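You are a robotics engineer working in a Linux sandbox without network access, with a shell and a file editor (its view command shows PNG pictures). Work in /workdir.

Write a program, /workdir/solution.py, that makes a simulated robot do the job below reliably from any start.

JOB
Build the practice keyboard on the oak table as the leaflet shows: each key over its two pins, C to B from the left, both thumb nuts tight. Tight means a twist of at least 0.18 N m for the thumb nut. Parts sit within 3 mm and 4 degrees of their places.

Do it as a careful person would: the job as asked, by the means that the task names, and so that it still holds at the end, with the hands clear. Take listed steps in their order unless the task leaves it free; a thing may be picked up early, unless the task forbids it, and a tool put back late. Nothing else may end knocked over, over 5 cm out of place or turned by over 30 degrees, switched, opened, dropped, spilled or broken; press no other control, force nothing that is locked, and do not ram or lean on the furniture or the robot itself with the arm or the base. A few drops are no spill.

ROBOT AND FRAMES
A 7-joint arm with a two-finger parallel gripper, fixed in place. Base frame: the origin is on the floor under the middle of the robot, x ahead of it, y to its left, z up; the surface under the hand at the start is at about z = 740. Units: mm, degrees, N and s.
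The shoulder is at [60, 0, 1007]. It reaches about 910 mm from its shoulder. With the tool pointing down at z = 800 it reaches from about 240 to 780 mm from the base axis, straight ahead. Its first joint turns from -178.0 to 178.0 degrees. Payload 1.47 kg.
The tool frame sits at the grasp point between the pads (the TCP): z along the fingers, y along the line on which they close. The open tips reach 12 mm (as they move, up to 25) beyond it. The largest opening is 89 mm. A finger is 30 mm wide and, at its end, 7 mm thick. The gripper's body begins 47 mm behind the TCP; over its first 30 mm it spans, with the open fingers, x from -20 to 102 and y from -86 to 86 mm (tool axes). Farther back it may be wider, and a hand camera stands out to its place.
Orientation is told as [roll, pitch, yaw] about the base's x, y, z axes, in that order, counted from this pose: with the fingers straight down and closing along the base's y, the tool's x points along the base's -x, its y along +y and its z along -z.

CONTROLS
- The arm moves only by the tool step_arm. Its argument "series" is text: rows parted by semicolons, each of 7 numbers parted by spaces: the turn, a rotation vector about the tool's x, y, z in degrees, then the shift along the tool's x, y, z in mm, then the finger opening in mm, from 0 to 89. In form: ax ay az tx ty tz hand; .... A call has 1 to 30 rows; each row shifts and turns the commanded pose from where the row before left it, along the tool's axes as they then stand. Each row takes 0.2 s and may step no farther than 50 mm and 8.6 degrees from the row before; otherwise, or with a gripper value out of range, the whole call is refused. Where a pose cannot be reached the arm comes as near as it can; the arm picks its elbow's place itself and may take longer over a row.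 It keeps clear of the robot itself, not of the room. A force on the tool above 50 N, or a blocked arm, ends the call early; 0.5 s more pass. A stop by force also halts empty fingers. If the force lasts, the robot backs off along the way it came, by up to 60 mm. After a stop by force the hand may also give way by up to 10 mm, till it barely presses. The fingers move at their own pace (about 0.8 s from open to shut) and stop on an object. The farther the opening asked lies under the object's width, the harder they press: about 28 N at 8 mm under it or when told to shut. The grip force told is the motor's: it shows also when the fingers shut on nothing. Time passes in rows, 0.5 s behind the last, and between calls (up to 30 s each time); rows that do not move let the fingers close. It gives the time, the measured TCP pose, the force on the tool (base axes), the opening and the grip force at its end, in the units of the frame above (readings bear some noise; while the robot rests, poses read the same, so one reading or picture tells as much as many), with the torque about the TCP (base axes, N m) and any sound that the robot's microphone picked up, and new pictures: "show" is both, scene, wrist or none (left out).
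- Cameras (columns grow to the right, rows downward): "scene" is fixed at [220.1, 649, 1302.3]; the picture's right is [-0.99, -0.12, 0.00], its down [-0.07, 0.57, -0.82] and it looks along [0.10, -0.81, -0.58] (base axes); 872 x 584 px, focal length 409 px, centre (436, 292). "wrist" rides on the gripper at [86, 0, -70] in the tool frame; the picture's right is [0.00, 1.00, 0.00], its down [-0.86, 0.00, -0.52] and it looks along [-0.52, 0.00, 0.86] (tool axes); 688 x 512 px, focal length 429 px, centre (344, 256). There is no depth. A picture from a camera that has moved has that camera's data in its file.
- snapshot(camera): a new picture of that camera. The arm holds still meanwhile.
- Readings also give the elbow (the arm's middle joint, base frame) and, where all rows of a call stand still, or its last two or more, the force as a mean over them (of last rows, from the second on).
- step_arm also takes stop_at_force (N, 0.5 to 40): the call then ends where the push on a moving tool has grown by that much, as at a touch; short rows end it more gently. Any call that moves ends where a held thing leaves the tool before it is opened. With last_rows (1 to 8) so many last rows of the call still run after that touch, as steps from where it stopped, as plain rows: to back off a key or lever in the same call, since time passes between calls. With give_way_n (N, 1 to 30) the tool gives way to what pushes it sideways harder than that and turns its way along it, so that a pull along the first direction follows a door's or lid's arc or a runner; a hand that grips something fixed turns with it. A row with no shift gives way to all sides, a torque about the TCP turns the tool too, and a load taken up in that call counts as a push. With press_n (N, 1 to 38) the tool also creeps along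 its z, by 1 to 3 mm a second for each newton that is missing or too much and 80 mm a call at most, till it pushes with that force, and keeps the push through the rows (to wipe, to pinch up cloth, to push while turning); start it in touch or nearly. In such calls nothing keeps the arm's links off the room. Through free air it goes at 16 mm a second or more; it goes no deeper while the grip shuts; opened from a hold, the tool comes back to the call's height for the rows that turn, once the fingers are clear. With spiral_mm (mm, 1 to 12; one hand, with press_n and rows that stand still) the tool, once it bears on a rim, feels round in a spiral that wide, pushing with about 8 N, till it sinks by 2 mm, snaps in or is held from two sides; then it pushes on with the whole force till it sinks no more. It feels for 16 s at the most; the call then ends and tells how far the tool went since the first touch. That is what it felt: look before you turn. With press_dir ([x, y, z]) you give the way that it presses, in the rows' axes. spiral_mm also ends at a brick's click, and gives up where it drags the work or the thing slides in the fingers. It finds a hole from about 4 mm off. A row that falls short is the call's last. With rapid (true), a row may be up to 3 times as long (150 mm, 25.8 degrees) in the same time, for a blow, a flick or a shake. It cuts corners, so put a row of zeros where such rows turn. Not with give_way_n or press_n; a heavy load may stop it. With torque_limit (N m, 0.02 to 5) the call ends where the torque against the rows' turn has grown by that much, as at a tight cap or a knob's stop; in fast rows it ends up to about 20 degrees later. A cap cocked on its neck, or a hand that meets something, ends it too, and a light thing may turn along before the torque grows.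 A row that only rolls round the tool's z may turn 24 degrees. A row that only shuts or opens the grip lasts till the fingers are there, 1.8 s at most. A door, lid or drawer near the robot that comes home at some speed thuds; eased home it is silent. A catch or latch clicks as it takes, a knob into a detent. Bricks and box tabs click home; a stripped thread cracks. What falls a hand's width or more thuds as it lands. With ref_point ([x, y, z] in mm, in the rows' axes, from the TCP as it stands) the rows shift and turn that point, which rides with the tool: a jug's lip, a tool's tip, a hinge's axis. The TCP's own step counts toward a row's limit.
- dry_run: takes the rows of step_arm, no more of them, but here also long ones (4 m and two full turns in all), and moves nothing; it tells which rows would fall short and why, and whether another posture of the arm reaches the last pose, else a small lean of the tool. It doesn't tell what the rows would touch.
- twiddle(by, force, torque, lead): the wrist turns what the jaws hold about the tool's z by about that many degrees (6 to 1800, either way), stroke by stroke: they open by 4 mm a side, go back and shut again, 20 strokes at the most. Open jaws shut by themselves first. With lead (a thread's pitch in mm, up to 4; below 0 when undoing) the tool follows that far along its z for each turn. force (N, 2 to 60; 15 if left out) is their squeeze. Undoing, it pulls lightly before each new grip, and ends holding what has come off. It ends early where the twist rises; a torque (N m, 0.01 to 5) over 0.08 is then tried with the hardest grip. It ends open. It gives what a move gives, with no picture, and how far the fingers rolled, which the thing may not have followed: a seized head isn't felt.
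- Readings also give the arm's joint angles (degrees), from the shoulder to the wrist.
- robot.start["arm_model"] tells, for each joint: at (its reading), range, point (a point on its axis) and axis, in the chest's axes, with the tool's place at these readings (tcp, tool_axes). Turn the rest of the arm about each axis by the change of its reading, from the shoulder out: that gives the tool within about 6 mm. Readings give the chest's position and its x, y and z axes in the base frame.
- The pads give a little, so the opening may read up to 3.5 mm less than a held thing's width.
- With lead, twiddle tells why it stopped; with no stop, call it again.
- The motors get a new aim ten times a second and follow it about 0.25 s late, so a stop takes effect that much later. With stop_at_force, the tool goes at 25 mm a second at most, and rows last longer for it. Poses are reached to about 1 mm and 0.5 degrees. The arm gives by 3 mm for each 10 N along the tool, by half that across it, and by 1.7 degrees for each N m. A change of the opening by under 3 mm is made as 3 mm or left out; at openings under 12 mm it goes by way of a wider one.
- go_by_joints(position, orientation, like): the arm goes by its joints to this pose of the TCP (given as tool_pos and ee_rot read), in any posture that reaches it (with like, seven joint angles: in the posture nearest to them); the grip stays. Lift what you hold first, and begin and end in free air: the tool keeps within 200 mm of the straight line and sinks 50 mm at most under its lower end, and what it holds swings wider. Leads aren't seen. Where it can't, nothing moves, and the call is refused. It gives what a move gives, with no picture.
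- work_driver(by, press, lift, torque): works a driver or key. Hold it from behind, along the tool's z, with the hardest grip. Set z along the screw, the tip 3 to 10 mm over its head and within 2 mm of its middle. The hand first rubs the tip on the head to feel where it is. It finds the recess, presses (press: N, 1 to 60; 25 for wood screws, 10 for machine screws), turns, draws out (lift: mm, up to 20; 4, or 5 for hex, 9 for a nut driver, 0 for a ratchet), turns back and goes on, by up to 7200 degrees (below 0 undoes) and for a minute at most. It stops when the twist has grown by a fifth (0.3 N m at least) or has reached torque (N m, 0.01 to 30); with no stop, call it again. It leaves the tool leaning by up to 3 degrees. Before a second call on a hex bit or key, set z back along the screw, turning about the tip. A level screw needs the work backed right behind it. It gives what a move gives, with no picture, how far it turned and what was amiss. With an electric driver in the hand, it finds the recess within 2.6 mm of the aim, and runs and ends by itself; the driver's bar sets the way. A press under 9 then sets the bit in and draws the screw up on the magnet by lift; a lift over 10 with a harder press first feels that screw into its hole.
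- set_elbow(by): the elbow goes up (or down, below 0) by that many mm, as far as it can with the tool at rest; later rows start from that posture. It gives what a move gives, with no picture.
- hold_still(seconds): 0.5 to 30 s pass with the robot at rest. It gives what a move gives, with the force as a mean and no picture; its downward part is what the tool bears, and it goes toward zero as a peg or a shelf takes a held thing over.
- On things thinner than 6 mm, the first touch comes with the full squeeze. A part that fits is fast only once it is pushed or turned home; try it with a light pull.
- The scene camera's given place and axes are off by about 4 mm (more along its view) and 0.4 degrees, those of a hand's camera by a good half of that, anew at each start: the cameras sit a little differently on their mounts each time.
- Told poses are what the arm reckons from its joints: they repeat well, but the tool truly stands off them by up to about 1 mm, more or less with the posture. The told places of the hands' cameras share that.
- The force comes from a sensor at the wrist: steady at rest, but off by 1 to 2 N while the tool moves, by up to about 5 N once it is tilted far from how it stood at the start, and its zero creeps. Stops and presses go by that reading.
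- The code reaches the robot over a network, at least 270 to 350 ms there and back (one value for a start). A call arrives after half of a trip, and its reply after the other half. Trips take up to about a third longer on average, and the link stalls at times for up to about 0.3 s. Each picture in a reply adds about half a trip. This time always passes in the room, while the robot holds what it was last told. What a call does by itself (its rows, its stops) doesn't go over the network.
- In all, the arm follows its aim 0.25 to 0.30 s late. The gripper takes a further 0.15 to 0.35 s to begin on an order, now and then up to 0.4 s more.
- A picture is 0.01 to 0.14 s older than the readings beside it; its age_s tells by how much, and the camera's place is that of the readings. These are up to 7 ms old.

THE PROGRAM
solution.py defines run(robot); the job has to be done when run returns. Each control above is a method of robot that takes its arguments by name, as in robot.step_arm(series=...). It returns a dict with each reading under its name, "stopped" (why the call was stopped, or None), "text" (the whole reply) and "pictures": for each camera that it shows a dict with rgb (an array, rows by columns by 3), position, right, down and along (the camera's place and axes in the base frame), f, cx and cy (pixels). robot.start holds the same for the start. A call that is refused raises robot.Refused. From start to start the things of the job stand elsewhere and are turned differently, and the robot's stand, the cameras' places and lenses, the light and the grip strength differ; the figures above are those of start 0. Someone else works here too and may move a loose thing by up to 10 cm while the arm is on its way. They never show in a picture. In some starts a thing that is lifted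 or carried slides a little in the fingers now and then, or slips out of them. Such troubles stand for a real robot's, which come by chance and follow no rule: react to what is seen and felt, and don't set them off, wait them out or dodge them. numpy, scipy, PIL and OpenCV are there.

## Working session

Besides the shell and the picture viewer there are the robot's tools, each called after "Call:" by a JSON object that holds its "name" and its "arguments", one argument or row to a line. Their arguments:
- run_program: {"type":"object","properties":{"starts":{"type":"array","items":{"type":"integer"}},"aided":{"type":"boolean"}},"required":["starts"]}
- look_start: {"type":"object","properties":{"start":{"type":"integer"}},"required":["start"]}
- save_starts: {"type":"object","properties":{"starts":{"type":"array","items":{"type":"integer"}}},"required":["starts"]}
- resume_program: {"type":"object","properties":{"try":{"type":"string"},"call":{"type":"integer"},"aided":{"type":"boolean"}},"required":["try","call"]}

Start 0 reads:
t: 0.0
tool_pos: [309.2, -374.5, 1026.6]
ee_rot: [0.0, 0.0, -0.1]
wrist_force: [0.0, 0.0, 0.0]
moment: [0.0, 0.0, 0.0]
width: 88.9
grasp_force: 0.0
joint angles: [-55.1, -5.6, -1.2, 113.3, -0.1, 72.3, 123.9]
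elbow: [73.0, -20.0, 1304.0]
chest position: [-0.2, -0.2, 1007.1]
chest axes: [[1.0, 0.0, 0.0], [0.0, 1.0, 0.0], [0.0, 0.0, 1.0]]
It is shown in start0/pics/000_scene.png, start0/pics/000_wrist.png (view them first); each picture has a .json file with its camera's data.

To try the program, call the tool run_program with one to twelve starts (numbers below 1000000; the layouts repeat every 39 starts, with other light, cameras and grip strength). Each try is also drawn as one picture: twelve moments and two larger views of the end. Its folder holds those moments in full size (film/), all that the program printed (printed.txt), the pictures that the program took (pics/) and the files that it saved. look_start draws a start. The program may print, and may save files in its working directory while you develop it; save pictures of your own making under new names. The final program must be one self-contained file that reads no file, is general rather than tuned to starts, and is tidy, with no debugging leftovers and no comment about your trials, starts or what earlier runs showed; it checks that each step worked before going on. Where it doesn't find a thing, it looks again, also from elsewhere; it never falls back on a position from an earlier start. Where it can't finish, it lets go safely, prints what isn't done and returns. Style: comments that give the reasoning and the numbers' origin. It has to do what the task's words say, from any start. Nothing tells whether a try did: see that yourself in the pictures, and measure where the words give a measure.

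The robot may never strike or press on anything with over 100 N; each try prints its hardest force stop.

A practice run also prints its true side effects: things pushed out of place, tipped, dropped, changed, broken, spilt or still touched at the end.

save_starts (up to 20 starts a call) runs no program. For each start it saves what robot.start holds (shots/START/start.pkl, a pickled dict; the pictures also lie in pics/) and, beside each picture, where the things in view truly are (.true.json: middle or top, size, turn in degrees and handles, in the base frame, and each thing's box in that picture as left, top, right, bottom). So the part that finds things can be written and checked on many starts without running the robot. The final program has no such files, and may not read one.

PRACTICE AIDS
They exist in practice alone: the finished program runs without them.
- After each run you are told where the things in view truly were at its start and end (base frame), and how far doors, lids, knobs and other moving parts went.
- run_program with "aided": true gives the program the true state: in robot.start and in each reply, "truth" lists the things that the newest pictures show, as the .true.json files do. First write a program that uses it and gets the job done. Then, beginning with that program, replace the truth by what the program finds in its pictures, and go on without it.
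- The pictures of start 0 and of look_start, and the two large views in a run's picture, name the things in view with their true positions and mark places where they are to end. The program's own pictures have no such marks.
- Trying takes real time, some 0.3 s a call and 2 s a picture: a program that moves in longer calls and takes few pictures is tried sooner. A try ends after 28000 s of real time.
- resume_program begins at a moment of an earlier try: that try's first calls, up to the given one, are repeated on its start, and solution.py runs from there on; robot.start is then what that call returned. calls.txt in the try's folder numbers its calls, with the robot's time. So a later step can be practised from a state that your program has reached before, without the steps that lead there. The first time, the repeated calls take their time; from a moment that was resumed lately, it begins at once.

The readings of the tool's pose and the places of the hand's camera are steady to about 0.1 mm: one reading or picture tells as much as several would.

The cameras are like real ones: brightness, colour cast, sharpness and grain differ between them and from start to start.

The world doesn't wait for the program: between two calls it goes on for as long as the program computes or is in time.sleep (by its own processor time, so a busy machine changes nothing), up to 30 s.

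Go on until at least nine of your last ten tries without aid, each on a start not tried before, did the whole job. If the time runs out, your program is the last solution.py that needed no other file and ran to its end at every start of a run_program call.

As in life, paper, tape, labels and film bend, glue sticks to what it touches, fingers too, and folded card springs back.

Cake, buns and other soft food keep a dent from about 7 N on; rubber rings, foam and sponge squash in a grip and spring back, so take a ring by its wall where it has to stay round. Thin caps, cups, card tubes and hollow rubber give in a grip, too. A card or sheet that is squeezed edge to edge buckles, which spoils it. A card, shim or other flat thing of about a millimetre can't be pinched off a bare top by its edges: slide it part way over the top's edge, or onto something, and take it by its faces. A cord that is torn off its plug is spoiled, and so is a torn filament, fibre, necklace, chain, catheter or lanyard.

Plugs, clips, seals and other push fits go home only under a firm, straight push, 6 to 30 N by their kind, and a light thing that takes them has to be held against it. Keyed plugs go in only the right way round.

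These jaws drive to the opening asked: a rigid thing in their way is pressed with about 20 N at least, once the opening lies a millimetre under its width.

```bash
cd /workdir; ls -laR . | head -50; cat start0/pics/*.json; nproc; python3 --version; python3 -c "import cv2, scipy, numpy; print(cv2.__version__, scipy.__version__, numpy.__version__)"
```

```text
.:
total 16
drwxr-xr-x  4 agent agent 4096 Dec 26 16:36 .
drwxr-xr-x 22 root  root  4096 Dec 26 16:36 ..
drwxr-xr-x  2 agent agent 4096 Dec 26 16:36 pics
drwxr-xr-x  3 agent agent 4096 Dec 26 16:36 start0

./pics:
total 8
drwxr-xr-x 2 agent agent 4096 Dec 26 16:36 .
drwxr-xr-x 4 agent agent 4096 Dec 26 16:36 ..

./start0:
total 12
drwxr-xr-x 3 agent agent 4096 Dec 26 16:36 .
drwxr-xr-x 4 agent agent 4096 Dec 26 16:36 ..
drwxr-xr-x 2 agent agent 4096 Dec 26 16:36 pics

./start0/pics:
total 1292
drwxr-xr-x 2 agent agent   4096 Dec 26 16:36 .
drwxr-xr-x 3 agent agent   4096 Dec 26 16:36 ..
-rw-r--r-- 1 agent agent    195 Jan  1  1970 000_scene.json
-rw-r--r-- 1 agent agent 828027 Jan  1  1970 000_scene.png
-rw-r--r-- 1 agent agent    194 Jan  1  1970 000_wrist.json
-rw-r--r-- 1 agent agent 473867 Jan  1  1970 000_wrist.png
{"position": [220.1, 649.0, 1302.3], "right": [-0.993, -0.1179, 0.0], "down": [-0.0682, 0.5747, -0.8155], "along": [0.0961, -0.8098, -0.5788], "f": 408.7, "cx": 436.0, "cy": 292.0, "age_s": 0.07}{"position": [223.6, -374.3, 1096.5], "right": [0.0032, 1.0, -0.0008], "down": [0.8559, -0.0023, 0.517], "along": [0.517, -0.0024, -0.8559], "f": 429.3, "cx": 344.0, "cy": 256.0, "age_s": 0.033}2
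Python 3.13.15
4.12.0 1.16.1 2.3.5
```

View /workdir/start0/pics/000_scene.png

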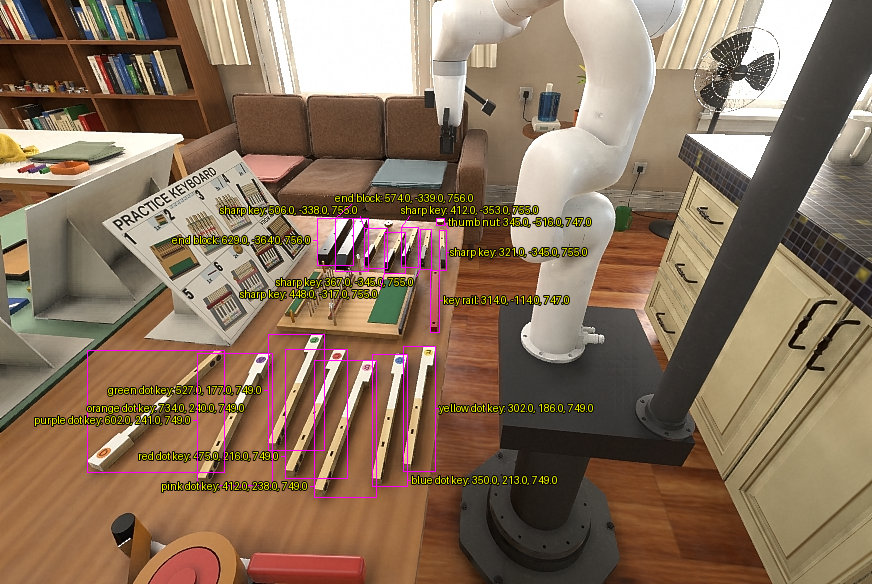

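View /workdir/start0/pics/000_wrist.png

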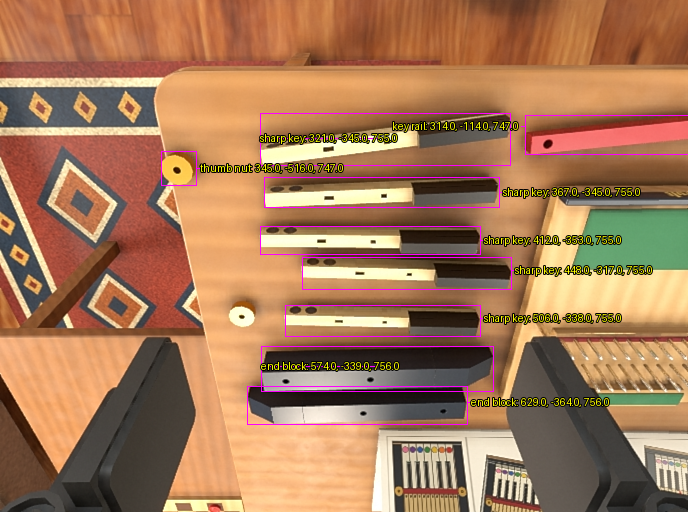

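Call:
{"name": "save_starts", "arguments": {
  "starts": [0,1,2,3,4,5,6,7,8,9,10,11,12,13,14,15,16,17,18,19]
}}

```text
shots/0: start.pkl, pics/000_scene.true.json, pics/000_wrist.true.json
shots/1: start.pkl, pics/000_scene.true.json, pics/000_wrist.true.json
shots/2: start.pkl, pics/000_scene.true.json, pics/000_wrist.true.json
shots/3: start.pkl, pics/000_scene.true.json, pics/000_wrist.true.json
shots/4: start.pkl, pics/000_scene.true.json, pics/000_wrist.true.json
shots/5: start.pkl, pics/000_scene.true.json, pics/000_wrist.true.json
shots/6: start.pkl, pics/000_scene.true.json, pics/000_wrist.true.json
shots/7: start.pkl, pics/000_scene.true.json, pics/000_wrist.true.json
shots/8: start.pkl, pics/000_scene.true.json, pics/000_wrist.true.json
shots/9: start.pkl, pics/000_scene.true.json, pics/000_wrist.true.json
shots/10: start.pkl, pics/000_scene.true.json, pics/000_wrist.true.json
shots/11: start.pkl, pics/000_scene.true.json, pics/000_wrist.true.json
shots/12: start.pkl, pics/000_scene.true.json, pics/000_wrist.true.json
shots/13: start.pkl, pics/000_scene.true.json, pics/000_wrist.true.json
shots/14: start.pkl, pics/000_scene.true.json, pics/000_wrist.true.json
shots/15: start.pkl, pics/000_scene.true.json, pics/000_wrist.true.json
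shots/16: start.pkl, pics/000_scene.true.json, pics/000_wrist.true.json
shots/17: start.pkl, pics/000_scene.true.json, pics/000_wrist.true.json
shots/18: start.pkl, pics/000_scene.true.json, pics/000_wrist.true.json
shots/19: start.pkl, pics/000_scene.true.json, pics/000_wrist.true.json
```

Call:
{"name": "look_start", "arguments": {
  "start": 1
}}

```text
t: 0.0
tool_pos: [371.9, 227.5, 1071.7]
ee_rot: [0.0, 0.0, 0.1]
wrist_force: [0.0, 0.0, 0.0]
moment: [0.0, 0.0, 0.0]
width: 88.9
grasp_force: 0.0
joint angles: [49.9, -18.4, -11.6, 118.1, -3.7, 80.1, -140.5]
elbow: [40.0, -40.0, 1300.8]
chest position: [0.0, -0.1, 1007.2]
chest axes: [[1.0, 0.0004, 0.0], [-0.0004, 1.0, 0.0], [0.0, 0.0, 1.0]]
pictures: runs/002_start1/pics/000_scene.png, runs/002_start1/pics/000_wrist.png
```

```bash
cd /workdir; cat shots/0/pics/000_scene.true.json; echo; cat shots/0/pics/000_wrist.true.json; echo; ls -R shots/0 runs; python3 -c "
import pickle
d=pickle.load(open('shots/0/start.pkl','rb'))
for k,v in d.items():
    if k!='pictures': print(k,':',v)
    else:
        for c,p in v.items(): print(c,{a:(b if a!='rgb' else b.shape) for a,b in p.items()})
"
```

```text
{"time_s": 0.0, "things": [{"name": "red dot key", "centre": [475.0, 216.0, 749.0], "size": [22.0, 250.0, 18.0], "yaw": 0.0, "tilt": 0, "foot_top_z": [740.0, 758.0], "box": [285, 349, 347, 478]}, {"name": "orange dot key", "centre": [734.0, 240.0, 749.0], "size": [22.0, 250.0, 18.0], "yaw": 168.0, "tilt": 0, "foot_top_z": [740.0, 758.0], "box": [87, 350, 224, 472]}, {"name": "yellow dot key", "centre": [302.0, 186.0, 749.0], "size": [22.0, 250.0, 18.0], "yaw": 1.0, "tilt": 0, "foot_top_z": [740.0, 758.0], "box": [403, 346, 435, 471]}, {"name": "green dot key", "centre": [527.0, 177.0, 749.0], "size": [22.0, 250.0, 18.0], "yaw":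 3.0, "tilt": 0, "foot_top_z": [740.0, 758.0], "box": [268, 334, 324, 450]}, {"name": "blue dot key", "centre": [350.0, 213.0, 749.0], "size": [22.0, 250.0, 18.0], "yaw": 2.0, "tilt": 0, "foot_top_z": [740.0, 758.0], "box": [372, 354, 407, 486]}, {"name": "purple dot key", "centre": [602.0, 241.0, 749.0], "size": [22.0, 250.0, 18.0], "yaw": 6.0, "tilt": 0, "foot_top_z": [740.0, 758.0], "box": [197, 353, 272, 485]}, {"name": "pink dot key", "centre": [412.0, 238.0, 749.0], "size": [22.0, 250.0, 18.0], "yaw": -1.0, "tilt": 0, "foot_top_z": [740.0, 758.0], "box": [314, 360, 376, 497]}, {"name": "sharp key", "centre": [321.0, -345.0, 755.0], "size": [12.0, 198.0, 30.0], "yaw": -173.0, "tilt": 0, "foot_top_z": [740.0, 770.0], "box": [439, 230, 446, 270]}, {"name": "sharp key", "centre": [367.0, -345.0, 755.0], "size": [12.0, 198.0, 30.0], "yaw": -178.0, "tilt": 0, "foot_top_z": [740.0, 770.0], "box": [420, 229, 431, 269]}, {"name": "sharp key", "centre": [412.0, -353.0, 755.0], "size": [12.0, 198.0, 30.0], "yaw": 179.0, "tilt": 0, "foot_top_z": [740.0, 770.0], "box": [401, 227, 418, 267]}, {"name": "sharp key", "centre": [448.0, -317.0, 755.0], "size": [12.0, 198.0, 30.0], "yaw": 178.0, "tilt": 0, "foot_top_z": [740.0, 770.0], "box": [384, 232, 405, 273]}, {"name": "sharp key", "centre": [506.0, -338.0, 755.0], "size": [12.0, 198.0, 30.0], "yaw": 178.0, "tilt": 0, "foot_top_z": [740.0, 770.0], "box": [364, 228, 387, 268]}, {"name": "end block", "centre": [574.0, -339.0, 756.0], "size": [28.0, 250.0, 32.0], "yaw": -179.0, "tilt": 0, "foot_top_z": [740.0, 772.0], "box": [335, 218, 368, 271]}, {"name": "end block", "centre": [629.0, -364.0, 756.0], "size": [28.0, 250.0, 32.0], "yaw": 2.0, "tilt": 0, "foot_top_z": [740.0, 772.0], "box": [317, 218, 353, 265]}, {"name": "key rail",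 "centre": [314.0, -114.0, 747.0], "size": [222.0, 15.0, 14.0], "yaw": -84.0, "tilt": 0, "foot_top_z": [740.0, 754.0], "box": [430, 270, 439, 332]}, {"name": "thumb nut", "centre": [345.0, -516.0, 747.0], "size": [26.0, 26.0, 14.0], "yaw": 115.0, "tilt": 0, "foot_top_z": [740.0, 754.0], "box": [436, 218, 444, 225]}]}
{"time_s": 0.0, "things": [{"name": "red dot key", "centre": [475.0, 216.0, 749.0], "size": [22.0, 250.0, 18.0], "yaw": 0.0, "tilt": 0, "foot_top_z": [740.0, 758.0]}, {"name": "orange dot key", "centre": [734.0, 240.0, 749.0], "size": [22.0, 250.0, 18.0], "yaw": 168.0, "tilt": 0, "foot_top_z": [740.0, 758.0]}, {"name": "yellow dot key", "centre": [302.0, 186.0, 749.0], "size": [22.0, 250.0, 18.0], "yaw": 1.0, "tilt": 0, "foot_top_z": [740.0, 758.0]}, {"name": "green dot key", "centre": [527.0, 177.0, 749.0], "size": [22.0, 250.0, 18.0], "yaw": 3.0, "tilt": 0, "foot_top_z": [740.0, 758.0]}, {"name": "blue dot key", "centre": [350.0, 213.0, 749.0], "size": [22.0, 250.0, 18.0], "yaw": 2.0, "tilt": 0, "foot_top_z": [740.0, 758.0]}, {"name": "purple dot key", "centre": [602.0, 241.0, 749.0], "size": [22.0, 250.0, 18.0], "yaw": 6.0, "tilt": 0, "foot_top_z": [740.0, 758.0]}, {"name": "pink dot key", "centre": [412.0, 238.0, 749.0], "size": [22.0, 250.0, 18.0], "yaw": -1.0, "tilt": 0, "foot_top_z": [740.0, 758.0]}, {"name": "sharp key", "centre": [321.0, -345.0, 755.0], "size": [12.0, 198.0, 30.0], "yaw": -173.0, "tilt": 0, "foot_top_z": [740.0, 770.0], "box": [260, 113, 510, 165]}, {"name": "sharp key", "centre": [367.0, -345.0, 755.0], "size": [12.0, 198.0, 30.0], "yaw": -178.0, "tilt": 0, "foot_top_z": [740.0, 770.0], "box": [264, 177, 499, 207]}, {"name": "sharp key", "centre": [412.0, -353.0, 755.0], "size": [12.0, 198.0, 30.0], "yaw": 179.0, "tilt": 0, "foot_top_z":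 [740.0, 770.0], "box": [260, 226, 480, 254]}, {"name": "sharp key", "centre": [448.0, -317.0, 755.0], "size": [12.0, 198.0, 30.0], "yaw": 178.0, "tilt": 0, "foot_top_z": [740.0, 770.0], "box": [302, 257, 511, 289]}, {"name": "sharp key", "centre": [506.0, -338.0, 755.0], "size": [12.0, 198.0, 30.0], "yaw": 178.0, "tilt": 0, "foot_top_z": [740.0, 770.0], "box": [285, 305, 480, 336]}, {"name": "end block", "centre": [574.0, -339.0, 756.0], "size": [28.0, 250.0, 32.0], "yaw": -179.0, "tilt": 0, "foot_top_z": [740.0, 772.0], "box": [261, 346, 493, 391]}, {"name": "end block", "centre": [629.0, -364.0, 756.0], "size": [28.0, 250.0, 32.0], "yaw": 2.0, "tilt": 0, "foot_top_z": [740.0, 772.0], "box": [247, 386, 467, 424]}, {"name": "key rail", "centre": [314.0, -114.0, 747.0], "size": [222.0, 15.0, 14.0], "yaw": -84.0, "tilt": 0, "foot_top_z": [740.0, 754.0], "box": [525, 115, 688, 154]}, {"name": "thumb nut", "centre": [345.0, -516.0, 747.0], "size": [26.0, 26.0, 14.0], "yaw": 115.0, "tilt": 0, "foot_top_z": [740.0, 754.0], "box": [161, 151, 196, 185]}]}
runs:
002_start1

runs/002_start1:
pics

runs/002_start1/pics:
000_scene.json
000_scene.png
000_wrist.json
000_wrist.png

shots/0:
pics
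start.pkl

shots/0/pics:
000_scene.json
000_scene.png
000_scene.true.json
000_wrist.json
000_wrist.png
000_wrist.true.json
stopped : None
text : t: 0.0
tool_pos: [309.2, -374.5, 1026.6]
ee_rot: [0.0, 0.0, -0.1]
wrist_force: [0.0, 0.0, 0.0]
moment: [0.0, 0.0, 0.0]
width: 88.9
grasp_force: 0.0
joint angles: [-55.1, -5.6, -1.2, 113.3, -0.1, 72.3, 123.9]
elbow: [73.0, -20.0, 1304.0]
chest position: [-0.2, -0.2, 1007.1]
chest axes: [[1.0, 0.0, 0.0], [0.0, 1.0, 0.0], [0.0, 0.0, 1.0]]
t : 0.0
tool_pos : [309.2, -374.5, 1026.6]
ee_rot : [0.0, 0.0, -0.1]
wrist_force : [0.0, 0.0, 0.0]
moment : [0.0, 0.0, 0.0]
width : 88.9
grasp_force : 0.0
joint angles : [-55.1, -5.6, -1.2, 113.3, -0.1, 72.3, 123.9]
elbow : [73.0, -20.0, 1304.0]
chest position : [-0.2, -0.2, 1007.1]
chest axes : [[1.0, 0.0, 0.0], [0.0, 1.0, 0.0], [0.0, 0.0, 1.0]]
scene {'position': array([ 220.1,  649. , 1302.3]), 'right': array([-0.993 , -0.1179,  0.    ]), 'down': array([-0.0682,  0.5747, -0.8155]), 'along': array([ 0.0961, -0.8098, -0.5788]), 'f': 408.7, 'cx': 436.0, 'cy': 292.0, 'age_s': 0.07, 'rgb': (584, 872, 3)}
wrist {'position': array([ 223.6, -374.3, 1096.5]), 'right': array([ 3.2e-03,  1.0e+00, -8.0e-04]), 'down': array([ 0.8559, -0.0023,  0.517 ]), 'along': array([ 0.517 , -0.0024, -0.8559]), 'f': 429.3, 'cx': 344.0, 'cy': 256.0, 'age_s': 0.033, 'rgb': (512, 688, 3)}
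arm_model : {'at': [-55.07, -5.59, -1.2, 113.28, -0.14, 72.28, 123.9], 'range': [[-175.0, 175.0], [-116.0, 118.0], [-175.0, 175.0], [-3.0, 181.0], [-175.0, 175.0], [-95.0, 178.0], [-175.0, 175.0]], 'point': [[60.0, 0.0, 0.0], [60.0, 0.0, 0.0], [43.7, 23.4, 291.6], [72.7, -20.1, 296.7], [267.0, -311.0, 266.4], [267.0, -311.0, 266.4], [309.3, -374.2, 169.5]], 'axis': [[0.0, 0.0, 1.0], [0.8198, 0.5726, 0.0], [-0.0557, 0.0798, 0.9953], [0.8316, 0.5554, 0.002], [0.5296, -0.7919, -0.304], [0.8312, 0.556, -0.0002], [0.0, -0.0005, -1.0]], 'slides': [False, False, False, False, False, False, False], 'tcp': [309.3, -374.3, 19.7], 'tool_axes': [[-1.0, 0.0021, 0.0], [0.0021, 1.0, -0.0005], [0.0, -0.0005, -1.0]]}
```

View /workdir/runs/002_start1/pics/000_scene.png

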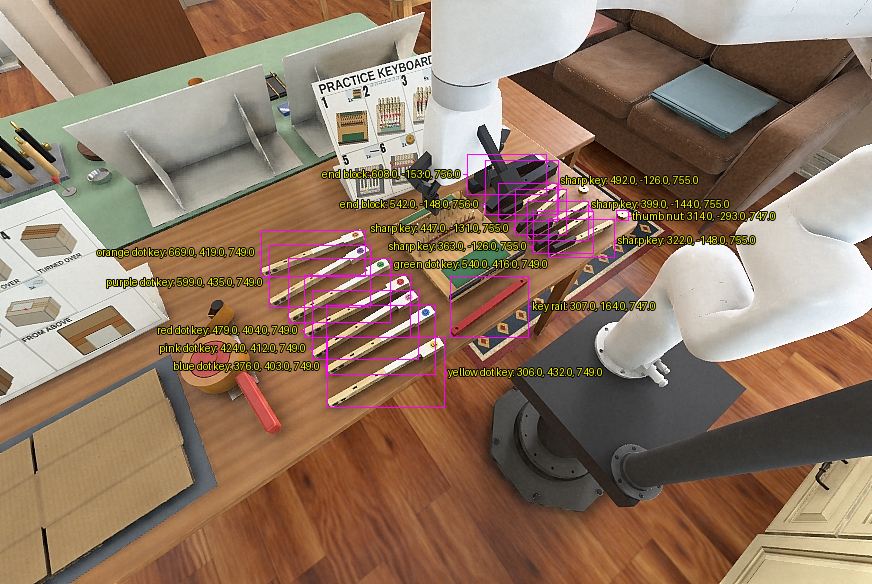

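View /workdir/runs/002_start1/pics/000_wrist.png

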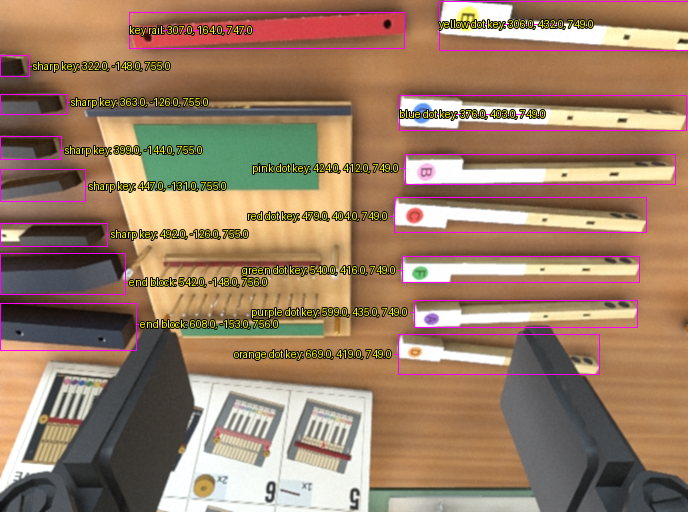

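Call:
{"name": "save_starts", "arguments": {
  "starts": [20,21,22,23,24,25,26,27,28,29,30,31,32,33,34,35,36,37,38]
}}

```text
shots/20: start.pkl, pics/000_scene.true.json, pics/000_wrist.true.json
shots/21: start.pkl, pics/000_scene.true.json, pics/000_wrist.true.json
shots/22: start.pkl, pics/000_scene.true.json, pics/000_wrist.true.json
shots/23: start.pkl, pics/000_scene.true.json, pics/000_wrist.true.json
shots/24: start.pkl, pics/000_scene.true.json, pics/000_wrist.true.json
shots/25: start.pkl, pics/000_scene.true.json, pics/000_wrist.true.json
shots/26: start.pkl, pics/000_scene.true.json, pics/000_wrist.true.json
shots/27: start.pkl, pics/000_scene.true.json, pics/000_wrist.true.json
shots/28: start.pkl, pics/000_scene.true.json, pics/000_wrist.true.json
shots/29: start.pkl, pics/000_scene.true.json, pics/000_wrist.true.json
shots/30: start.pkl, pics/000_scene.true.json, pics/000_wrist.true.json
shots/31: start.pkl, pics/000_scene.true.json, pics/000_wrist.true.json
shots/32: start.pkl, pics/000_scene.true.json, pics/000_wrist.true.json
shots/33: start.pkl, pics/000_scene.true.json, pics/000_wrist.true.json
shots/34: start.pkl, pics/000_scene.true.json, pics/000_wrist.true.json
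shots/35: start.pkl, pics/000_scene.true.json, pics/000_wrist.true.json
shots/36: start.pkl, pics/000_scene.true.json, pics/000_wrist.true.json
shots/37: start.pkl, pics/000_scene.true.json, pics/000_wrist.true.json
shots/38: start.pkl, pics/000_scene.true.json, pics/000_wrist.true.json
```

```bash
cd /workdir; mkdir -p dev view; cat > dev/montage.py <<'E'
import sys, cv2, numpy as np
def montage(files, cols, out, scale=1.0, labels=None):
    ims=[cv2.imread(f) if isinstance(f,str) else f for f in files]
    ims=[cv2.resize(i,None,fx=scale,fy=scale,interpolation=cv2.INTER_AREA if scale<1 else cv2.INTER_CUBIC) for i in ims]
    h=max(i.shape[0] for i in ims); w=max(i.shape[1] for i in ims)
    rows=(len(ims)+cols-1)//cols
    M=np.zeros((rows*h,cols*w,3),np.uint8)
    for k,i in enumerate(ims):
        r,c=divmod(k,cols); M[r*h:r*h+i.shape[0],c*w:c*w+i.shape[1]]=i
        if labels: cv2.putText(M,str(labels[k]),(c*w+4,r*h+20),0,0.7,(0,255,255),2)
    cv2.imwrite(out,M)
E
cd dev; python3 -c "
from montage import *
montage([f'../shots/{i}/pics/000_scene.png' for i in range(2,11)],3,'../view/m1.png',0.7,list(range(2,11)))
montage([f'../shots/{i}/pics/000_wrist.png' for i in range(2,11)],3,'../view/m2.png',0.8,list(range(2,11)))
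"
```

```text
(no output)
```

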